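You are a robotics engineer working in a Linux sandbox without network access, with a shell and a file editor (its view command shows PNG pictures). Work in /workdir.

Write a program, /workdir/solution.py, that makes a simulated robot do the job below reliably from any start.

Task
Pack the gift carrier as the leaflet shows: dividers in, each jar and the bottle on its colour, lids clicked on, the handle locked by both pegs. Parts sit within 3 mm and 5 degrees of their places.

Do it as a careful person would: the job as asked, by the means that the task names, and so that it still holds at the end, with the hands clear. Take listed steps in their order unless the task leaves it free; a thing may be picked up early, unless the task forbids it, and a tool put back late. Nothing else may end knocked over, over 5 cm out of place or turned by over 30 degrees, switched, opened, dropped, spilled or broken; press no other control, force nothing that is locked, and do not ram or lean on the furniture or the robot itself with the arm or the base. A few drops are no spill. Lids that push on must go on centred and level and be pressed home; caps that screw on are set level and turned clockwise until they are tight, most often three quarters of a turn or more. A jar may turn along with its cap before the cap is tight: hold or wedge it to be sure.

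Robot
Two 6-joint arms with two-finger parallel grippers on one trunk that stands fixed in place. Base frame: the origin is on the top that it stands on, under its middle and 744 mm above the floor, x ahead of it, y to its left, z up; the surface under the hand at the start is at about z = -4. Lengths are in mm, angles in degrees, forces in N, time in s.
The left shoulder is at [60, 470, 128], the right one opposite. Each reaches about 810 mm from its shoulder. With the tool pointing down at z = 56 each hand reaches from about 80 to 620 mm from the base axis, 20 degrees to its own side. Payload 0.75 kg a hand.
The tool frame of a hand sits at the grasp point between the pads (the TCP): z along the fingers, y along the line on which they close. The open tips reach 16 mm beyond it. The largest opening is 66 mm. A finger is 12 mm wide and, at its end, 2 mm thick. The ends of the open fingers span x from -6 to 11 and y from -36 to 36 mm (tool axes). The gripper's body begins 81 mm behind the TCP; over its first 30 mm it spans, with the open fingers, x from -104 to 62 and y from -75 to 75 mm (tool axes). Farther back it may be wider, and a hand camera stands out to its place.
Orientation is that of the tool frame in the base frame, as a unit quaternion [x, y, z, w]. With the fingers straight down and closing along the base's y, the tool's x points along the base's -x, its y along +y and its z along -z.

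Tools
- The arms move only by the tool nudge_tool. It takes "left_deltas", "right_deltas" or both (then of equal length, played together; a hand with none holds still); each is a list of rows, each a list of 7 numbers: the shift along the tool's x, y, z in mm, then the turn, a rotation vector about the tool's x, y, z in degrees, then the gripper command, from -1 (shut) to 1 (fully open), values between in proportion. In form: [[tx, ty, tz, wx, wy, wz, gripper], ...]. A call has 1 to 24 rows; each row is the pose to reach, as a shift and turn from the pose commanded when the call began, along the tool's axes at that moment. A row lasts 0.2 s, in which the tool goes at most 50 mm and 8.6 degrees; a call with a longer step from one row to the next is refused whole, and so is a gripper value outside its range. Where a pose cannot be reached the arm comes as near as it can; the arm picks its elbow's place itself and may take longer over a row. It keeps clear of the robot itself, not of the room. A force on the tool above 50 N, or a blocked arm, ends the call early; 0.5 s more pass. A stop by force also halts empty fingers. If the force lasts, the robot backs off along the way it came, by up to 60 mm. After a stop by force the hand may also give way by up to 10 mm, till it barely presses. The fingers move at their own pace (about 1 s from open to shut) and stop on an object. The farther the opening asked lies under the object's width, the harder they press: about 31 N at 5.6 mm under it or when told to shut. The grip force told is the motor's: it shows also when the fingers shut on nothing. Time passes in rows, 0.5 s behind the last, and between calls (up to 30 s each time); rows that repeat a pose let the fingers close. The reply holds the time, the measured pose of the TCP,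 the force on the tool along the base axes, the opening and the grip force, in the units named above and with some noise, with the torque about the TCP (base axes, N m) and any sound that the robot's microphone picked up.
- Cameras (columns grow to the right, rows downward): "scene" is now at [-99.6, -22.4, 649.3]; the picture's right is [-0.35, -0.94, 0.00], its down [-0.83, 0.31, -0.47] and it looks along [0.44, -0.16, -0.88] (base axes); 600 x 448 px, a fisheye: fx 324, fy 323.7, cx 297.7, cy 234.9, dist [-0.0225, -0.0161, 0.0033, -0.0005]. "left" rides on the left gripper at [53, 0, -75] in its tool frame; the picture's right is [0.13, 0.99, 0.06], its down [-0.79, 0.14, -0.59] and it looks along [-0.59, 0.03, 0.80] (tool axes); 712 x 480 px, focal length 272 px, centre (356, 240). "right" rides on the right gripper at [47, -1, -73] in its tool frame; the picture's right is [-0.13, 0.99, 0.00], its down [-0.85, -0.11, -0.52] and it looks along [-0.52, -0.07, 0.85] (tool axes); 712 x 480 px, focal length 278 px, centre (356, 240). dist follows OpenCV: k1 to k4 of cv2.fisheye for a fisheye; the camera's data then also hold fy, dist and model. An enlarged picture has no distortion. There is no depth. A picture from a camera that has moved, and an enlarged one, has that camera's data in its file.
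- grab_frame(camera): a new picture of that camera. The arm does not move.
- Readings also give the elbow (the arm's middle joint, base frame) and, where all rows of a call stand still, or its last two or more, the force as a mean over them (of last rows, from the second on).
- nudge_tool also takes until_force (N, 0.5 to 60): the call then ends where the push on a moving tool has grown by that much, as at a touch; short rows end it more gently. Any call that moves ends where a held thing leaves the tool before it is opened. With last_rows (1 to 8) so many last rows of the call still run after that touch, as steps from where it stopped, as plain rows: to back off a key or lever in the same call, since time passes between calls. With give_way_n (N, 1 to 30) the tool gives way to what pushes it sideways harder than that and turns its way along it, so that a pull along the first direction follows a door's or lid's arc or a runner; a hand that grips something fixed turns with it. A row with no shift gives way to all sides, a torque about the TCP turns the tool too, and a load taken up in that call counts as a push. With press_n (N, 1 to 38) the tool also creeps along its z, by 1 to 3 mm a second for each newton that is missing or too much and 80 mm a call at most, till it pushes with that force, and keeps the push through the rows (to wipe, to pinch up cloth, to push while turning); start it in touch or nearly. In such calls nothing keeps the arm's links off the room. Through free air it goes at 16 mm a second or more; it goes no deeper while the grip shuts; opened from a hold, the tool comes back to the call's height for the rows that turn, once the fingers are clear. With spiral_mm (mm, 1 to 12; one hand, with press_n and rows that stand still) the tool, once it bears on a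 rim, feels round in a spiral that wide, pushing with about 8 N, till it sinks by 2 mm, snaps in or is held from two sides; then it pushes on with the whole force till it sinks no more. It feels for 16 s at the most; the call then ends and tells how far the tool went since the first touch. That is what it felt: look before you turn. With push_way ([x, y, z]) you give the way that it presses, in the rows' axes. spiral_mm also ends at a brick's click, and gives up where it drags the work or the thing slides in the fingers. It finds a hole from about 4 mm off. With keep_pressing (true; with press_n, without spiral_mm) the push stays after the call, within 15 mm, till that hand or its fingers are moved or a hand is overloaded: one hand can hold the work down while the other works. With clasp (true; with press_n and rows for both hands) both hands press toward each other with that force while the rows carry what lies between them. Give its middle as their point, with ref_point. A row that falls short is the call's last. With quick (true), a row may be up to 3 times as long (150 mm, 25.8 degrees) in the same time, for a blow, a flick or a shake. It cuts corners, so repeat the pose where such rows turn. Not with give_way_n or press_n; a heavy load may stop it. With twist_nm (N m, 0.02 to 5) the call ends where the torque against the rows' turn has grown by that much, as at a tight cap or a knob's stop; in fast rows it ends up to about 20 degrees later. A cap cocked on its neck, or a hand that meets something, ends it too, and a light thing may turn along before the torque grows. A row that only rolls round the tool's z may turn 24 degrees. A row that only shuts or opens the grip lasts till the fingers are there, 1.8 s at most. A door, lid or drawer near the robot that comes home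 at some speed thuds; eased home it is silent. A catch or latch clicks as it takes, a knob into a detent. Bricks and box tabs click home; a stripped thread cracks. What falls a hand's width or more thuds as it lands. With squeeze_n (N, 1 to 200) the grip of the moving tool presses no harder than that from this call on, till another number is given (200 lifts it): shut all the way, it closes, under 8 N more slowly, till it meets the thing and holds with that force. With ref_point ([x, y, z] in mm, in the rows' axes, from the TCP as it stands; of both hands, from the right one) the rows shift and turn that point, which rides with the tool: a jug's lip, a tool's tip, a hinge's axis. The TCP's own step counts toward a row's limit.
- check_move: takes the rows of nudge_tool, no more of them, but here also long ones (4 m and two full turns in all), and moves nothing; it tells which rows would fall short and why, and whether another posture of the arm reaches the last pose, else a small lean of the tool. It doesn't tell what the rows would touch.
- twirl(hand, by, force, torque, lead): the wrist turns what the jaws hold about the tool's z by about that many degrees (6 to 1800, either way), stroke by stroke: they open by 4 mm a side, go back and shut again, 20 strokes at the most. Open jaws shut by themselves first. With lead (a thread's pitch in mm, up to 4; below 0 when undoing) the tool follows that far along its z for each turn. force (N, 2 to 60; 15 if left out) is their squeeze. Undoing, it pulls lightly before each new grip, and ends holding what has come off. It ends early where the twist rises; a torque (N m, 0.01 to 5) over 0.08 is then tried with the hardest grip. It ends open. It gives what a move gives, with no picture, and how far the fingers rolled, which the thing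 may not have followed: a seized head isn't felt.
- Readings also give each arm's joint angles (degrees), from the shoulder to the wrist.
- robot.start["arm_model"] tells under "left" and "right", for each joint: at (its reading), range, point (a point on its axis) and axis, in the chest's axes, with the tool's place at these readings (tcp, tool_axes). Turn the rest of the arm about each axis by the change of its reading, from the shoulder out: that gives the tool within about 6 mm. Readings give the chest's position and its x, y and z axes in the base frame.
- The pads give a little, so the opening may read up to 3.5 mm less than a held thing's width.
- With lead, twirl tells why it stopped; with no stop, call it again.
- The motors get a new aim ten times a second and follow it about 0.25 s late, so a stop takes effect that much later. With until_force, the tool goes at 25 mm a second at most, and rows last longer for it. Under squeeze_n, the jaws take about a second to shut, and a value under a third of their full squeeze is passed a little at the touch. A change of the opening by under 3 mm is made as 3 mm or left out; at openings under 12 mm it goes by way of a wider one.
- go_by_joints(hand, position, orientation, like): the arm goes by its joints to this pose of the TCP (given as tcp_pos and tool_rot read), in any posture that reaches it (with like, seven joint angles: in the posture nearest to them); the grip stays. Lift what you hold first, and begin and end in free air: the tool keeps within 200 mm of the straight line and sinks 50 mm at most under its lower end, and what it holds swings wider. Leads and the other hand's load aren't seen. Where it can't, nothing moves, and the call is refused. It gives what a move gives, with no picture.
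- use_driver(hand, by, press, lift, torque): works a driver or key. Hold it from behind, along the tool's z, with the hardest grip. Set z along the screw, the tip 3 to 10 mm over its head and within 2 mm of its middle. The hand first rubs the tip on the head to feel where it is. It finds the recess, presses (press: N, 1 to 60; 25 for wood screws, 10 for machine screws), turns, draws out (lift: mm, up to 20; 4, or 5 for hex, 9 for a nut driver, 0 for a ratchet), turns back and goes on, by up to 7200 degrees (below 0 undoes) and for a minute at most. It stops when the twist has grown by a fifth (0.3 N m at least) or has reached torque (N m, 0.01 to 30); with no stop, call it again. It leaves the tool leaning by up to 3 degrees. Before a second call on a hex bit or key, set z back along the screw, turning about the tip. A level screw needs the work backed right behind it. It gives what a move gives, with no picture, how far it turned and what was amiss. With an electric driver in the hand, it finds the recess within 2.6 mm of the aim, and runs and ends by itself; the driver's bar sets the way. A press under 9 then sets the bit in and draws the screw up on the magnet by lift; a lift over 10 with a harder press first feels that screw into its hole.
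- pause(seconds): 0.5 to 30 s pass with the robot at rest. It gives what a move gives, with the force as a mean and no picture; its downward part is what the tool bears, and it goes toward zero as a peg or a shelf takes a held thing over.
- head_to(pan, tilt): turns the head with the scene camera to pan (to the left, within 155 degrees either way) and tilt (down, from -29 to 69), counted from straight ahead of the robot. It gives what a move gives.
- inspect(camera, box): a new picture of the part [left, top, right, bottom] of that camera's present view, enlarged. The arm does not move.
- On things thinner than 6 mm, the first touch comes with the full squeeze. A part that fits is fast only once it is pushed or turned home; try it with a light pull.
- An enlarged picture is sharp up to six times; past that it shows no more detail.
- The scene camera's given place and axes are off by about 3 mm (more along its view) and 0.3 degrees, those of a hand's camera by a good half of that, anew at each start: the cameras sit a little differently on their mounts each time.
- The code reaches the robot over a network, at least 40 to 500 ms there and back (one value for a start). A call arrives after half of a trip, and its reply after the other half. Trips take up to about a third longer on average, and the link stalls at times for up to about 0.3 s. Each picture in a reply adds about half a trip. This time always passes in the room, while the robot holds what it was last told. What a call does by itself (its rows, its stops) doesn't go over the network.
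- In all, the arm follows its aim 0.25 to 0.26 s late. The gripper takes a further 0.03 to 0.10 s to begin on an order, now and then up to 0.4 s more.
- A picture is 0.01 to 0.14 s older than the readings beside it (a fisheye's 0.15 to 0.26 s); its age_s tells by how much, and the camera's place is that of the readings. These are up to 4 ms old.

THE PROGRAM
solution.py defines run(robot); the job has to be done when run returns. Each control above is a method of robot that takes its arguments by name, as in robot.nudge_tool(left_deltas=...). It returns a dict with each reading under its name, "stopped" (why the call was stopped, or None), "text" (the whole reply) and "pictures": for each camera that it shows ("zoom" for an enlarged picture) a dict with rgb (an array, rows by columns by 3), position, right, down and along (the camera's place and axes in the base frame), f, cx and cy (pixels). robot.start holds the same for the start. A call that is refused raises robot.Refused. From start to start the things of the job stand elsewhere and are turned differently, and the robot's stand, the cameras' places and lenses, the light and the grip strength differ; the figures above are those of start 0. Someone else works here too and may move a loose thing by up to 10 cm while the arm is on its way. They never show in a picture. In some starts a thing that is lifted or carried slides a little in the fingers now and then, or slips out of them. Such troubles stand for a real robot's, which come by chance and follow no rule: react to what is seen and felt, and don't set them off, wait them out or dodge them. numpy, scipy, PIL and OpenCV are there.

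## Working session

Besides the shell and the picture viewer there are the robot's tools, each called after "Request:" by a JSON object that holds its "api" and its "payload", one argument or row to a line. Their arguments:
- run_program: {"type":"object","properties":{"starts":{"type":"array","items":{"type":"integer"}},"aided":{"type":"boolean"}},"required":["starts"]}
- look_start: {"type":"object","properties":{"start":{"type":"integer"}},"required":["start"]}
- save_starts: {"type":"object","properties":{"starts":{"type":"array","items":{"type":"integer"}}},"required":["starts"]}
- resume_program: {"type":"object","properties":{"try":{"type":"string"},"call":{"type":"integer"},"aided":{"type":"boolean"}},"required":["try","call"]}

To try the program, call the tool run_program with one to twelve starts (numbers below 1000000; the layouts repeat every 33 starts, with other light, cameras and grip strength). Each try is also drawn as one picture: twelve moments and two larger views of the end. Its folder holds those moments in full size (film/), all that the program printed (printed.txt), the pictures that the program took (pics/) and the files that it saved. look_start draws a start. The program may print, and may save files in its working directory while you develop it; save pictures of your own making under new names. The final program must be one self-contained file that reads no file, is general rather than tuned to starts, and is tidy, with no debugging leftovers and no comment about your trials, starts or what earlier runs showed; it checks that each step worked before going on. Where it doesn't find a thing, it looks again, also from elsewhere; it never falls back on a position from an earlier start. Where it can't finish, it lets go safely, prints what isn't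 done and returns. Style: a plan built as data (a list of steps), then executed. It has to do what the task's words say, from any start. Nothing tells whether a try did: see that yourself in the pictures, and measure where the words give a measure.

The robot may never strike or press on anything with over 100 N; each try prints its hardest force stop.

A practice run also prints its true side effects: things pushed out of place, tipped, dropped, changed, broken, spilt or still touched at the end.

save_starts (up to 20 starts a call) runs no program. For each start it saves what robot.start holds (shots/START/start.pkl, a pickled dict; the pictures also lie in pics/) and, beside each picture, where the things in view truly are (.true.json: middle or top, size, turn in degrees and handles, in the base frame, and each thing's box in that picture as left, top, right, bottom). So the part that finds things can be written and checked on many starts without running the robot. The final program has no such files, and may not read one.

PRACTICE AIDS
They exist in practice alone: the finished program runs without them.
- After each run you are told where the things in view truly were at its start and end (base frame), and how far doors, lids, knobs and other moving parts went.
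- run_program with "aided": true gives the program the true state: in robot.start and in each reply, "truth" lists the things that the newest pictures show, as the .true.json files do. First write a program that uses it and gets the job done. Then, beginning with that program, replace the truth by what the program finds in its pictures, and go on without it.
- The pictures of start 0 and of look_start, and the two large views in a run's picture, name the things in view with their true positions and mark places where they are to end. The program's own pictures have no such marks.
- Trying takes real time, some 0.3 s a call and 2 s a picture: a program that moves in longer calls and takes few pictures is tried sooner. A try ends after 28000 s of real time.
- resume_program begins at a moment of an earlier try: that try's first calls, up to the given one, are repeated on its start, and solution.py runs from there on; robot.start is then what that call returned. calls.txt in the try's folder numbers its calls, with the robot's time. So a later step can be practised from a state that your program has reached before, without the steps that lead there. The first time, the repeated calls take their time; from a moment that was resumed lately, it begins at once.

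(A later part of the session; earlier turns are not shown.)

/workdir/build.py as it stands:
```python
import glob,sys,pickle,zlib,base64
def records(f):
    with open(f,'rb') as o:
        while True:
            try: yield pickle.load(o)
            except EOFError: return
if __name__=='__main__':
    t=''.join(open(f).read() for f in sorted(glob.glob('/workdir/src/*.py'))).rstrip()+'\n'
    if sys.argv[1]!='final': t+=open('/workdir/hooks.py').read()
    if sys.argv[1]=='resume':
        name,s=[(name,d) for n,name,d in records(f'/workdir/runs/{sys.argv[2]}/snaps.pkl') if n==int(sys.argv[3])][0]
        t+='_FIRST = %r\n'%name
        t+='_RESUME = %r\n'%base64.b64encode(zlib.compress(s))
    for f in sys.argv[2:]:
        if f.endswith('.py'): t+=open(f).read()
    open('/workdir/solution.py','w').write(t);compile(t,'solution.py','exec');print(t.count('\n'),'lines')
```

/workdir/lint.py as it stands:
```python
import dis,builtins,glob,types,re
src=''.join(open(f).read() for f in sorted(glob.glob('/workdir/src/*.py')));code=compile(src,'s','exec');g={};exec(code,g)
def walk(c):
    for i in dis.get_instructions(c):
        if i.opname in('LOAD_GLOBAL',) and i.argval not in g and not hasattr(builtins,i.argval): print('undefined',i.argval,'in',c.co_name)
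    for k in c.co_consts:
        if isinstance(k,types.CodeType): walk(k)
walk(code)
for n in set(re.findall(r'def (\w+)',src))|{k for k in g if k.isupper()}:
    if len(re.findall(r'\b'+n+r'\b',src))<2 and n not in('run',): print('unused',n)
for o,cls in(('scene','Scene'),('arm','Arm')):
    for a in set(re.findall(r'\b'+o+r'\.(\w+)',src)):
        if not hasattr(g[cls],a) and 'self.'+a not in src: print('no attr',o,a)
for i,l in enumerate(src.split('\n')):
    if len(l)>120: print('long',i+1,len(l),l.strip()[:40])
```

Request:
{"api": "run_program", "payload": {
  "starts": [109,110,111,112,113,114,115,116,117,118],
  "aided": true
}}

```text
start 109: the program ran to its end; ended at 1078 s after 635 calls; force stops 0; side effects: none; picture: runs/051_start109/film.png
truly, at the start (base frame, mm): gift carrier middle [271.0, 23.0, 12.0], turned -94.0 degrees; long divider middle [330.0, 243.0, 11.0], turned 114.0 degrees; short divider middle [294.0, 227.0, 11.0], turned 114.0 degrees; short divider middle [258.0, 211.0, 11.0], turned 114.0 degrees; star anise jar middle [333.0, -141.0, 21.0], turned -103.0 degrees; cinnamon jar middle [331.0, -214.0, 21.0], turned 177.0 degrees; clove jar middle [310.0, -327.0, 21.0], turned 112.0 degrees; cardamom jar middle [229.0, -329.0, 21.0], turned 30.0 degrees; coriander jar middle [406.0, -355.0, 21.0], turned -35.0 degrees; fish sauce bottle middle [458.0, -255.0, 36.0], turned -63.0 degrees; carrying handle middle [417.0, 158.0, 52.0], turned -95.0 degrees; locking peg middle [241.0, 404.0, -2.0], turned 159.0 degrees; locking peg middle [151.0, -248.0, -2.0], turned -121.0 degrees; jar lid middle [115.0, -108.0, -2.0], turned -64.0 degrees; jar lid middle [204.0, 457.0, -2.0], turned -49.0 degrees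; jar lid middle [188.0, -466.0, -2.0], turned -120.0 degrees
truly, at the end (base frame, mm): gift carrier middle [274.0, 21.0, 12.0], turned -94.0 degrees; long divider middle [274.0, 21.0, 17.0], turned 85.0 degrees; short divider middle [272.0, -9.0, 17.0], turned 176.0 degrees; short divider middle [276.0, 50.0, 17.0], turned 176.0 degrees; star anise jar middle [250.0, 81.0, 30.0], turned -107.0 degrees; cinnamon jar middle [245.0, 22.0, 30.0], turned -178.0 degrees; clove jar middle [241.0, -35.0, 30.0], turned 122.0 degrees; cardamom jar middle [307.0, 76.0, 30.0], turned 4.0 degrees; coriander jar middle [299.0, -41.0, 30.0], turned -17.0 degrees; fish sauce bottle middle [303.0, 18.0, 46.0], turned -52.0 degrees; carrying handle middle [274.0, 20.0, 60.0], turned -94.0 degrees; locking peg middle [283.0, 136.0, 17.0], turned 86.0 degrees; locking peg middle [264.0, -95.0, 17.0], turned -94.0 degrees; jar lid middle [245.0, 22.0, 58.0], turned -99.0 degrees; jar lid middle [299.0, -41.0, 58.0], turned 160.0 degrees; jar lid middle [307.0, 76.0, 58.0], turned 161.0 degrees
The carrier is packed and its handle is locked.
calls 635 cpu 112

start 110: the program ran to its end; ended at 943 s after 630 calls; force stops 0; side effects: none; picture: runs/051_start110/film.png
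truly, at the start (base frame, mm): gift carrier middle [286.0, 71.0, 11.0], turned -104.0 degrees; long divider middle [374.0, 271.0, 10.0], turned 73.0 degrees; short divider middle [338.0, 282.0, 10.0], turned 73.0 degrees; short divider middle [302.0, 293.0, 10.0], turned 73.0 degrees; star anise jar middle [361.0, -352.0, 19.0], turned -158.0 degrees; cinnamon jar middle [390.0, -231.0, 19.0], turned 120.0 degrees; clove jar middle [320.0, -217.0, 19.0], turned -68.0 degrees; cardamom jar middle [206.0, -345.0, 19.0], turned 170.0 degrees; coriander jar middle [326.0, -118.0, 19.0], turned 110.0 degrees; fish sauce bottle middle [410.0, -147.0, 34.0], turned 71.0 degrees; carrying handle middle [440.0, 203.0, 49.0], turned -104.0 degrees; locking peg middle [200.0, 297.0, -2.0], turned -30.0 degrees; locking peg middle [361.0, 387.0, -2.0], turned -135.0 degrees; jar lid middle [178.0, -102.0, -3.0], turned -76.0 degrees; jar lid middle [145.0, -176.0, -3.0], turned -169.0 degrees; jar lid middle [65.0, -214.0, -3.0], turned -62.0 degrees
truly, at the end (base frame, mm): gift carrier middle [287.0, 69.0, 11.0], turned -104.0 degrees; long divider middle [287.0, 69.0, 16.0], turned 76.0 degrees; short divider middle [280.0, 42.0, 16.0], turned -14.0 degrees; short divider middle [294.0, 96.0, 16.0], turned 166.0 degrees; star anise jar middle [273.0, 132.0, 29.0], turned -119.0 degrees; cinnamon jar middle [259.0, 75.0, 29.0], turned 128.0 degrees; clove jar middle [245.0, 21.0, 29.0], turned -82.0 degrees; cardamom jar middle [327.0, 118.0, 29.0], turned 65.0 degrees; coriander jar middle [301.0, 7.0, 29.0], turned 88.0 degrees; fish sauce bottle middle [315.0, 62.0, 44.0], turned 139.0 degrees; carrying handle middle [287.0, 69.0, 57.0], turned -104.0 degrees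; locking peg middle [314.0, 177.0, 16.0], turned 76.0 degrees; locking peg middle [260.0, -39.0, 16.0], turned -104.0 degrees; jar lid middle [245.0, 21.0, 55.0], turned -105.0 degrees; jar lid middle [273.0, 132.0, 55.0], turned -154.0 degrees; jar lid middle [301.0, 7.0, 55.0], turned -121.0 degrees
The carrier is packed and its handle is locked.
calls 630 cpu 127

start 111: the program ran to its end; ended at 1001 s after 684 calls; force stops 0; side effects: none; picture: runs/051_start111/film.png
truly, at the start (base frame, mm): gift carrier middle [304.0, -9.0, 23.0], turned -89.0 degrees; long divider middle [182.0, 182.0, 22.0], turned 69.0 degrees; short divider middle [141.0, 198.0, 22.0], turned 69.0 degrees; short divider middle [101.0, 213.0, 22.0], turned 69.0 degrees; star anise jar middle [472.0, -194.0, 33.0], turned -92.0 degrees; cinnamon jar middle [406.0, -410.0, 33.0], turned -29.0 degrees; cardamom jar middle [320.0, -379.0, 33.0], turned 103.0 degrees; clove jar middle [324.0, -186.0, 33.0], turned -5.0 degrees; coriander jar middle [401.0, -191.0, 33.0], turned -89.0 degrees; fish sauce bottle middle [308.0, -308.0, 50.0], turned -46.0 degrees; carrying handle middle [481.0, 159.0, 67.0], turned -101.0 degrees; locking peg middle [323.0, 200.0, 8.0], turned -137.0 degrees; locking peg middle [147.0, -325.0, 8.0], turned 169.0 degrees; jar lid middle [136.0, -188.0, 8.0], turned 37.0 degrees; jar lid middle [190.0, -266.0, 8.0], turned -78.0 degrees; jar lid middle [206.0, 438.0, 8.0], turned -176.0 degrees
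truly, at the end (base frame, mm): gift carrier middle [306.0, -12.0, 23.0], turned -89.0 degrees; long divider middle [306.0, -12.0, 29.0], turned 91.0 degrees; short divider middle [306.0, 19.0, 29.0], turned 1.0 degrees; short divider middle [307.0, -45.0, 29.0], turned 1.0 degrees; star anise jar middle [272.0, 50.0, 44.0], turned -76.0 degrees; cinnamon jar middle [273.0, -13.0, 44.0], turned 10.0 degrees; cardamom jar middle [275.0, -78.0, 44.0], turned 97.0 degrees; clove jar middle [337.0, 53.0, 44.0], turned 4.0 degrees; coriander jar middle [338.0, -75.0, 44.0], turned -79.0 degrees; fish sauce bottle middle [339.0, -12.0, 61.0], turned -36.0 degrees; carrying handle middle [306.0, -13.0, 76.0], turned -89.0 degrees; locking peg middle [309.0, -140.0, 29.0], turned -89.0 degrees; locking peg middle [303.0, 115.0, 29.0], turned 91.0 degrees; jar lid middle [273.0, -13.0, 74.0], turned 7.0 degrees; jar lid middle [275.0, -78.0, 74.0], turned -88.0 degrees; jar lid middle [338.0, -75.0, 74.0], turned -86.0 degrees
bottle: the right arm was stopped: stopped in row 6 (right hand): the held thing left the tool; the commanded pose is now the measured one
The carrier is packed and its handle is locked.
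calls 684 cpu 127

start 112: the program ran to its end; ended at 948 s after 693 calls; force stops 0; side effects: none; picture: runs/051_start112/film.png
truly, at the start (base frame, mm): gift carrier middle [264.0, 17.0, 19.0], turned 96.0 degrees; long divider middle [342.0, 277.0, 18.0], turned 75.0 degrees; short divider middle [304.0, 287.0, 18.0], turned 75.0 degrees; short divider middle [265.0, 297.0, 18.0], turned 75.0 degrees; star anise jar middle [378.0, -193.0, 27.0], turned -102.0 degrees; cinnamon jar middle [275.0, -354.0, 27.0], turned -42.0 degrees; cardamom jar middle [291.0, -155.0, 27.0], turned 140.0 degrees; clove jar middle [484.0, -167.0, 27.0], turned 39.0 degrees; coriander jar middle [461.0, -262.0, 27.0], turned -146.0 degrees; fish sauce bottle middle [355.0, -408.0, 43.0], turned -146.0 degrees; carrying handle middle [384.0, 208.0, 59.0], turned -101.0 degrees; locking peg middle [284.0, 416.0, 5.0], turned 148.0 degrees; locking peg middle [163.0, 389.0, 5.0], turned -3.0 degrees; jar lid middle [94.0, -36.0, 4.0], turned 42.0 degrees; jar lid middle [209.0, -211.0, 4.0], turned -64.0 degrees; jar lid middle [199.0, -287.0, 4.0], turned -37.0 degrees
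truly, at the end (base frame, mm): gift carrier middle [264.0, 16.0, 19.0], turned 96.0 degrees; long divider middle [264.0, 16.0, 24.0], turned 97.0 degrees; short divider middle [261.0, 45.0, 24.0], turned 6.0 degrees; short divider middle [268.0, -14.0, 24.0], turned -174.0 degrees; star anise jar middle [300.0, -41.0, 37.0], turned -81.0 degrees; cinnamon jar middle [294.0, 19.0, 37.0], turned -21.0 degrees; cardamom jar middle [288.0, 78.0, 37.0], turned 146.0 degrees; clove jar middle [241.0, -47.0, 37.0], turned 53.0 degrees; coriander jar middle [227.0, 71.0, 37.0], turned -118.0 degrees; fish sauce bottle middle [235.0, 13.0, 53.0], turned -95.0 degrees; carrying handle middle [264.0, 16.0, 67.0], turned -84.0 degrees; locking peg middle [277.0, -101.0, 24.0], turned -84.0 degrees; locking peg middle [251.0, 133.0, 24.0], turned 96.0 degrees; jar lid middle [294.0, 19.0, 65.0], turned 50.0 degrees; jar lid middle [227.0, 71.0, 65.0], turned -55.0 degrees; jar lid middle [241.0, -47.0, 65.0], turned -30.0 degrees
The carrier is packed and its handle is locked.
calls 693 cpu 120

start 113: the program ran to its end; ended at 946 s after 626 calls; force stops 0; side effects: none; picture: runs/051_start113/film.png
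truly, at the start (base frame, mm): gift carrier middle [268.0, 5.0, 15.0], turned -97.0 degrees; long divider middle [306.0, 219.0, 14.0], turned 84.0 degrees; short divider middle [268.0, 223.0, 14.0], turned 84.0 degrees; short divider middle [231.0, 227.0, 14.0], turned 84.0 degrees; star anise jar middle [367.0, -247.0, 24.0], turned -120.0 degrees; cinnamon jar middle [281.0, -334.0, 24.0], turned -132.0 degrees; clove jar middle [382.0, -147.0, 24.0], turned -30.0 degrees; cardamom jar middle [280.0, -224.0, 24.0], turned -155.0 degrees; coriander jar middle [225.0, -174.0, 24.0], turned -85.0 degrees; fish sauce bottle middle [168.0, -378.0, 39.0], turned 145.0 degrees; carrying handle middle [396.0, 133.0, 54.0], turned -107.0 degrees; locking peg middle [100.0, 295.0, 2.0], turned 138.0 degrees; locking peg middle [322.0, 360.0, 2.0], turned 112.0 degrees; jar lid middle [101.0, -107.0, 2.0], turned -110.0 degrees; jar lid middle [189.0, -285.0, 2.0], turned -89.0 degrees; jar lid middle [88.0, -286.0, 2.0], turned 5.0 degrees
truly, at the end (base frame, mm): gift carrier middle [268.0, 4.0, 15.0], turned -97.0 degrees; long divider middle [268.0, 4.0, 20.0], turned 83.0 degrees; short divider middle [265.0, -24.0, 20.0], turned 173.0 degrees; short divider middle [272.0, 32.0, 20.0], turned 173.0 degrees; star anise jar middle [246.0, 62.0, 33.0], turned -112.0 degrees; cinnamon jar middle [241.0, 7.0, 33.0], turned -131.0 degrees; clove jar middle [234.0, -50.0, 33.0], turned -37.0 degrees; cardamom jar middle [303.0, 55.0, 33.0], turned -171.0 degrees; coriander jar middle [290.0, -55.0, 33.0], turned -114.0 degrees; fish sauce bottle middle [297.0, 1.0, 48.0], turned -79.0 degrees; carrying handle middle [268.0, 5.0, 61.0], turned -97.0 degrees; locking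 peg middle [281.0, 114.0, 20.0], turned 83.0 degrees; locking peg middle [256.0, -106.0, 20.0], turned -97.0 degrees; jar lid middle [241.0, 7.0, 59.0], turned -162.0 degrees; jar lid middle [234.0, -50.0, 59.0], turned -108.0 degrees; jar lid middle [303.0, 55.0, 59.0], turned 133.0 degrees
The carrier is packed and its handle is locked.
calls 626 cpu 133

start 114: the program ran to its end; ended at 1026 s after 708 calls; force stops 0; side effects: none; picture: runs/051_start114/film.png
truly, at the start (base frame, mm): gift carrier middle [282.0, 18.0, 19.0], turned -97.0 degrees; long divider middle [369.0, 253.0, 18.0], turned 93.0 degrees; short divider middle [329.0, 251.0, 18.0], turned 93.0 degrees; short divider middle [289.0, 250.0, 18.0], turned 93.0 degrees; star anise jar middle [384.0, -254.0, 28.0], turned -102.0 degrees; cinnamon jar middle [384.0, -89.0, 28.0], turned -125.0 degrees; clove jar middle [250.0, -443.0, 28.0], turned -88.0 degrees; cardamom jar middle [522.0, -352.0, 28.0], turned -89.0 degrees; coriander jar middle [496.0, -295.0, 28.0], turned 149.0 degrees; fish sauce bottle middle [352.0, -171.0, 44.0], turned 85.0 degrees; carrying handle middle [458.0, 212.0, 60.0], turned -98.0 degrees; locking peg middle [106.0, 251.0, 5.0], turned -178.0 degrees; locking peg middle [319.0, 365.0, 5.0], turned 134.0 degrees; jar lid middle [115.0, -95.0, 5.0], turned -105.0 degrees; jar lid middle [129.0, -216.0, 5.0], turned -115.0 degrees; jar lid middle [211.0, -288.0, 5.0], turned -164.0 degrees
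truly, at the end (base frame, mm): gift carrier middle [282.0, 18.0, 19.0], turned -97.0 degrees; long divider middle [282.0, 18.0, 24.0], turned 83.0 degrees; short divider middle [279.0, -12.0, 24.0], turned 173.0 degrees; short divider middle [285.0, 48.0, 24.0], turned 173.0 degrees; star anise jar middle [259.0, 82.0, 38.0], turned -86.0 degrees; cinnamon jar middle [252.0, 22.0, 38.0], turned -125.0 degrees; clove jar middle [245.0, -39.0, 38.0], turned -49.0 degrees; cardamom jar middle [318.0, 73.0, 38.0], turned -60.0 degrees; coriander jar middle [303.0, -46.0, 38.0], turned -150.0 degrees; fish sauce bottle middle [311.0, 15.0, 54.0], turned 71.0 degrees; carrying handle middle [282.0, 18.0, 68.0], turned -97.0 degrees; locking peg middle [296.0, 136.0, 25.0], turned 83.0 degrees; locking peg middle [267.0, -99.0, 25.0], turned -97.0 degrees; jar lid middle [259.0, 82.0, 66.0], turned -77.0 degrees; jar lid middle [245.0, -39.0, 66.0], turned -140.0 degrees; jar lid middle [252.0, 22.0, 66.0], turned 179.0 degrees
jar 1: the right arm was stopped: stopped in row 1 (right hand): the held thing left the tool; the commanded pose is now the measured one
jar 3: the right arm was stopped: stopped in row 5 (right hand): the held thing left the tool; the commanded pose is now the measured one
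lid 1: jar 1 is 2.5 mm and 0.0 degrees off its place
The carrier is packed and its handle is locked.
calls 708 cpu 139

start 115: the program ran to its end; ended at 1222 s after 690 calls; force stops 0; side effects: none; picture: runs/051_start115/film.png
truly, at the start (base frame, mm): gift carrier middle [285.0, 85.0, 14.0], turned -93.0 degrees; long divider middle [350.0, 310.0, 13.0], turned 97.0 degrees; short divider middle [310.0, 305.0, 13.0], turned 97.0 degrees; short divider middle [270.0, 300.0, 13.0], turned 97.0 degrees; star anise jar middle [199.0, -348.0, 23.0], turned -114.0 degrees; cinnamon jar middle [315.0, -103.0, 23.0], turned -126.0 degrees; cardamom jar middle [337.0, -337.0, 23.0], turned -149.0 degrees; clove jar middle [264.0, -212.0, 23.0], turned 115.0 degrees; coriander jar middle [364.0, -222.0, 23.0], turned 13.0 degrees; fish sauce bottle middle [432.0, -124.0, 39.0], turned -156.0 degrees; carrying handle middle [416.0, 249.0, 55.0], turned -91.0 degrees; locking peg middle [406.0, 95.0, 0.0], turned 58.0 degrees; locking peg middle [381.0, 461.0, 0.0], turned -165.0 degrees; jar lid middle [118.0, 3.0, 0.0], turned -25.0 degrees; jar lid middle [101.0, -130.0, 0.0], turned -43.0 degrees; jar lid middle [65.0, -231.0, 0.0], turned -101.0 degrees
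truly, at the end (base frame, mm): gift carrier middle [285.0, 85.0, 14.0], turned -93.0 degrees; long divider middle [285.0, 85.0, 19.0], turned -93.0 degrees; short divider middle [288.0, 115.0, 19.0], turned 177.0 degrees; short divider middle [283.0, 55.0, 19.0], turned 177.0 degrees; star anise jar middle [259.0, 149.0, 33.0], turned 122.0 degrees; cinnamon jar middle [255.0, 88.0, 33.0], turned -115.0 degrees; cardamom jar middle [252.0, 27.0, 33.0], turned -137.0 degrees; clove jar middle [319.0, 145.0, 33.0], turned -32.0 degrees; coriander jar middle [312.0, 24.0, 33.0], turned 16.0 degrees; fish sauce bottle middle [315.0, 83.0, 49.0], turned -122.0 degrees; carrying handle middle [285.0, 86.0, 63.0], turned -93.0 degrees; locking peg middle [278.0, -33.0, 20.0], turned -93.0 degrees; locking peg middle [293.0, 203.0, 20.0], turned 87.0 degrees; jar lid middle [252.0, 27.0, 61.0], turned 18.0 degrees; jar lid middle [255.0, 88.0, 61.0], turned -1.0 degrees; jar lid middle [319.0, 145.0, 61.0], turned -31.0 degrees
long divider: the long divider needs another hold
The carrier is packed and its handle is locked.
calls 690 cpu 130

start 116: the program ran to its end; ended at 1108 s after 641 calls; force stops 0; side effects: none; picture: runs/051_start116/film.png
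truly, at the start (base frame, mm): gift carrier middle [256.0, -20.0, 14.0], turned -87.0 degrees; long divider middle [222.0, 212.0, 13.0], turned 72.0 degrees; short divider middle [182.0, 225.0, 13.0], turned 72.0 degrees; short divider middle [141.0, 238.0, 13.0], turned 72.0 degrees; star anise jar middle [451.0, -394.0, 23.0], turned -56.0 degrees; cinnamon jar middle [255.0, -360.0, 23.0], turned -102.0 degrees; clove jar middle [281.0, -263.0, 23.0], turned -80.0 degrees; cardamom jar middle [313.0, -173.0, 23.0], turned 54.0 degrees; coriander jar middle [413.0, -146.0, 23.0], turned -46.0 degrees; fish sauce bottle middle [432.0, -257.0, 41.0], turned 165.0 degrees; carrying handle middle [400.0, 191.0, 58.0], turned -109.0 degrees; locking peg middle [120.0, 351.0, -1.0], turned -67.0 degrees; locking peg middle [297.0, 369.0, -1.0], turned 116.0 degrees; jar lid middle [108.0, -2.0, -1.0], turned 96.0 degrees; jar lid middle [208.0, -245.0, -1.0], turned 81.0 degrees; jar lid middle [78.0, -335.0, -1.0], turned -39.0 degrees
truly, at the end (base frame, mm): gift carrier middle [256.0, -20.0, 14.0], turned -87.0 degrees; long divider middle [257.0, -20.0, 19.0], turned 93.0 degrees; short divider middle [259.0, -52.0, 19.0], turned -177.0 degrees; short divider middle [255.0, 12.0, 19.0], turned -177.0 degrees; star anise jar middle [221.0, 43.0, 34.0], turned -15.0 degrees; cinnamon jar middle [225.0, -20.0, 34.0], turned -76.0 degrees; clove jar middle [228.0, -86.0, 34.0], turned -76.0 degrees; cardamom jar middle [285.0, 45.0, 34.0], turned 19.0 degrees; coriander jar middle [292.0, -81.0, 34.0], turned -43.0 degrees; fish sauce bottle middle [288.0, -18.0, 51.0], turned -170.0 degrees; carrying handle middle [256.0, -19.0, 66.0], turned -87.0 degrees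; locking peg middle [250.0, 106.0, 20.0], turned 93.0 degrees; locking peg middle [263.0, -145.0, 20.0], turned -87.0 degrees; jar lid middle [221.0, 43.0, 64.0], turned 130.0 degrees; jar lid middle [228.0, -86.0, 64.0], turned 84.0 degrees; jar lid middle [285.0, 45.0, 64.0], turned 55.0 degrees
lid 4: the lid is not where it was seen
The carrier is packed and its handle is locked.
calls 641 cpu 125

start 117: the program ran to its end; ended at 1047 s after 632 calls; force stops 0; side effects: none; picture: runs/051_start117/film.png
truly, at the start (base frame, mm): gift carrier middle [263.0, -65.0, 20.0], turned -97.0 degrees; long divider middle [322.0, 154.0, 19.0], turned 104.0 degrees; short divider middle [283.0, 144.0, 19.0], turned 104.0 degrees; short divider middle [244.0, 135.0, 19.0], turned 104.0 degrees; star anise jar middle [291.0, -220.0, 29.0], turned -77.0 degrees; cinnamon jar middle [281.0, -306.0, 29.0], turned -126.0 degrees; clove jar middle [418.0, -252.0, 29.0], turned 97.0 degrees; cardamom jar middle [391.0, -439.0, 29.0], turned -32.0 degrees; coriander jar middle [375.0, -349.0, 29.0], turned -69.0 degrees; fish sauce bottle middle [329.0, -458.0, 45.0], turned 116.0 degrees; carrying handle middle [439.0, 105.0, 61.0], turned -106.0 degrees; locking peg middle [283.0, 279.0, 6.0], turned 77.0 degrees; locking peg middle [108.0, -120.0, 6.0], turned -79.0 degrees; jar lid middle [394.0, 318.0, 6.0], turned 118.0 degrees; jar lid middle [98.0, -238.0, 6.0], turned 169.0 degrees; jar lid middle [183.0, -399.0, 6.0], turned -58.0 degrees
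truly, at the end (base frame, mm): gift carrier middle [263.0, -66.0, 20.0], turned -97.0 degrees; long divider middle [263.0, -66.0, 25.0], turned 83.0 degrees; short divider middle [267.0, -36.0, 25.0], turned 173.0 degrees; short divider middle [260.0, -97.0, 25.0], turned -7.0 degrees; star anise jar middle [241.0, -2.0, 39.0], turned -115.0 degrees; cinnamon jar middle [233.0, -63.0, 39.0], turned -118.0 degrees; clove jar middle [225.0, -124.0, 39.0], turned 106.0 degrees; cardamom jar middle [301.0, -10.0, 39.0], turned 5.0 degrees; coriander jar middle [285.0, -130.0, 39.0], turned -47.0 degrees; fish sauce bottle middle [294.0, -70.0, 55.0], turned 146.0 degrees; carrying handle middle [263.0, -66.0, 70.0], turned -97.0 degrees; locking peg middle [278.0, 52.0, 26.0], turned 83.0 degrees; locking peg middle [249.0, -185.0, 26.0], turned -97.0 degrees; jar lid middle [241.0, -2.0, 67.0], turned 77.0 degrees; jar lid middle [233.0, -63.0, 67.0], turned 131.0 degrees; jar lid middle [301.0, -10.0, 67.0], turned 69.0 degrees
peg 2: the peg is not where it was seen
The carrier is packed and its handle is locked.
calls 632 cpu 110

start 118: the program ran to its end; ended at 974 s after 741 calls; force stops 0; side effects: none; picture: runs/051_start118/film.png
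truly, at the start (base frame, mm): gift carrier middle [205.0, -24.0, 17.0], turned 83.0 degrees; long divider middle [199.0, 261.0, 16.0], turned 142.0 degrees; short divider middle [173.0, 228.0, 16.0], turned 142.0 degrees; short divider middle [146.0, 195.0, 16.0], turned 142.0 degrees; star anise jar middle [408.0, -164.0, 26.0], turned -75.0 degrees; cinnamon jar middle [271.0, -177.0, 26.0], turned -88.0 degrees; clove jar middle [289.0, -275.0, 26.0], turned 110.0 degrees; cardamom jar middle [404.0, -320.0, 26.0], turned -77.0 degrees; coriander jar middle [245.0, -390.0, 26.0], turned -69.0 degrees; fish sauce bottle middle [341.0, -156.0, 43.0], turned -38.0 degrees; carrying handle middle [323.0, 203.0, 60.0], turned -82.0 degrees; locking peg middle [46.0, 314.0, 2.0], turned 22.0 degrees; locking peg middle [110.0, -309.0, 2.0], turned -177.0 degrees; jar lid middle [72.0, -204.0, 2.0], turned -75.0 degrees; jar lid middle [148.0, -254.0, 2.0], turned -112.0 degrees; jar lid middle [365.0, 378.0, 2.0], turned 17.0 degrees
truly, at the end (base frame, mm): gift carrier middle [205.0, -24.0, 17.0], turned 83.0 degrees; long divider middle [205.0, -24.0, 22.0], turned -97.0 degrees; short divider middle [202.0, -55.0, 22.0], turned 173.0 degrees; short divider middle [208.0, 7.0, 22.0], turned 173.0 degrees; star anise jar middle [229.0, -90.0, 37.0], turned 7.0 degrees; cinnamon jar middle [236.0, -28.0, 37.0], turned -103.0 degrees; clove jar middle [244.0, 36.0, 37.0], turned 118.0 degrees; cardamom jar middle [165.0, -85.0, 37.0], turned -61.0 degrees; coriander jar middle [181.0, 42.0, 37.0], turned -45.0 degrees; fish sauce bottle middle [174.0, -21.0, 54.0], turned -45.0 degrees; carrying handle middle [205.0, -25.0, 69.0], turned -97.0 degrees; locking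 peg middle [220.0, 101.0, 23.0], turned 83.0 degrees; locking peg middle [189.0, -149.0, 23.0], turned -97.0 degrees; jar lid middle [229.0, -90.0, 67.0], turned -113.0 degrees; jar lid middle [236.0, -28.0, 67.0], turned -133.0 degrees; jar lid middle [244.0, 36.0, 67.0], turned -60.0 degrees
long divider: the left arm was stopped: stopped in row 1 (left hand): the held thing left the tool; the commanded pose is now the measured one
short divider 1: the left arm was stopped: stopped in row 10 (left hand): the held thing left the tool; the commanded pose is now the measured one
The carrier is packed and its handle is locked.
calls 741 cpu 169
```

```bash
cd /workdir; python3 chk.py $(cd runs; ls -d 051_*)
```

```text
051_start109 div 0.9 0.7 0.7 end j0.9 j1.0 j0.5 j0.4 j0.7 b0.6 h0.8 p0.7/7 p1.0/4 | true jars 1.0 1.3 1.4 1.2 1.1 0.3 tilts p4 p4 snaps 5 watches 37
051_start110 div 0.4 0.6 0.6 end j1.2 j0.9 j1.0 j0.5 j0.9 b0.8 h0.5 p0.6/7 p0.4/3 | true jars 1.4 1.0 0.9 1.5 0.5 0.6 tilts p4 p4 snaps 5 watches 37
051_start111 div 1.0 0.8 1.3 end j0.8 j0.4 j1.9 j1.8 j0.2 b1.1 h1.1 p0.9/7 p0.4/4 | true jars 1.5 0.7 0.5 0.3 2.0 0.9 tilts p4 p4 snaps 5 watches 38
051_start112 div 0.5 0.2 0.6 end j1.5 j0.3 j1.1 j0.5 j1.6 b0.4 h0.9 p0.9 p0.3/3 | true jars 1.2 0.5 1.1 0.6 1.2 0.6 tilts p4 p4 snaps 5 watches 38
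051_start113 div 0.6 0.4 0.7 end j1.2 j0.7 j1.1 j0.2 j1.6 b0.8 h0.9 p0.6/7 p0.5/5 | true jars 1.2 0.7 1.3 1.8 0.2 0.8 tilts p4 p4 snaps 5 watches 40
051_start114 div 1.0 0.7 0.6 end j0.3 j0.8 j1.1 j1.1 b0.6 j0.7 h0.8 p0.6/5 p0.5/3 | true jars 0.6 0.1 1.4 1.4 1.6 0.7 tilts p4 p4 snaps 5 watches 40
051_start115 div 0.6 1.0 1.0 end j0.7 j0.9 j1.9 j0.7 j1.8 b0.8 h1.1 p0.6/8 p0.2/5 | true jars 2.2 1.1 0.5 2.0 1.0 0.2 tilts p4 p4 snaps 5 watches 38
051_start116 div 0.8 0.9 0.8 end j0.7 j1.3 j0.3 j1.2 j1.1 b0.7 h1.0 p0.6/1 p0.6/3 | true jars 0.5 1.6 0.8 0.9 1.1 0.2 tilts p4 p4 snaps 5 watches 37
051_start117 div 0.4 1.0 0.7 end j1.9 j0.4 j0.7 j0.7 j0.9 b1.0 h0.6 p0.8/2 p0.5/3 | true jars 0.7 0.5 1.6 0.4 0.9 0.7 tilts p4 p4 snaps 5 watches 36
051_start118 div 0.6 0.7 0.4 end j1.4 j0.4 j0.5 j0.9 j0.9 b0.9 h0.9 p0.7/6 p0.7/4 | true jars 1.3 0.4 0.7 1.6 1.2 1.3 tilts p4 p4 snaps 5 watches 39
```

```bash
cd /workdir && python3 build.py final && ./py lint.py; wc solution.py; grep -n "hooks\|pickle\|open(\|truth" solution.py | head
```

```text
2426 lines
  2426  14700 114496 solution.py
```

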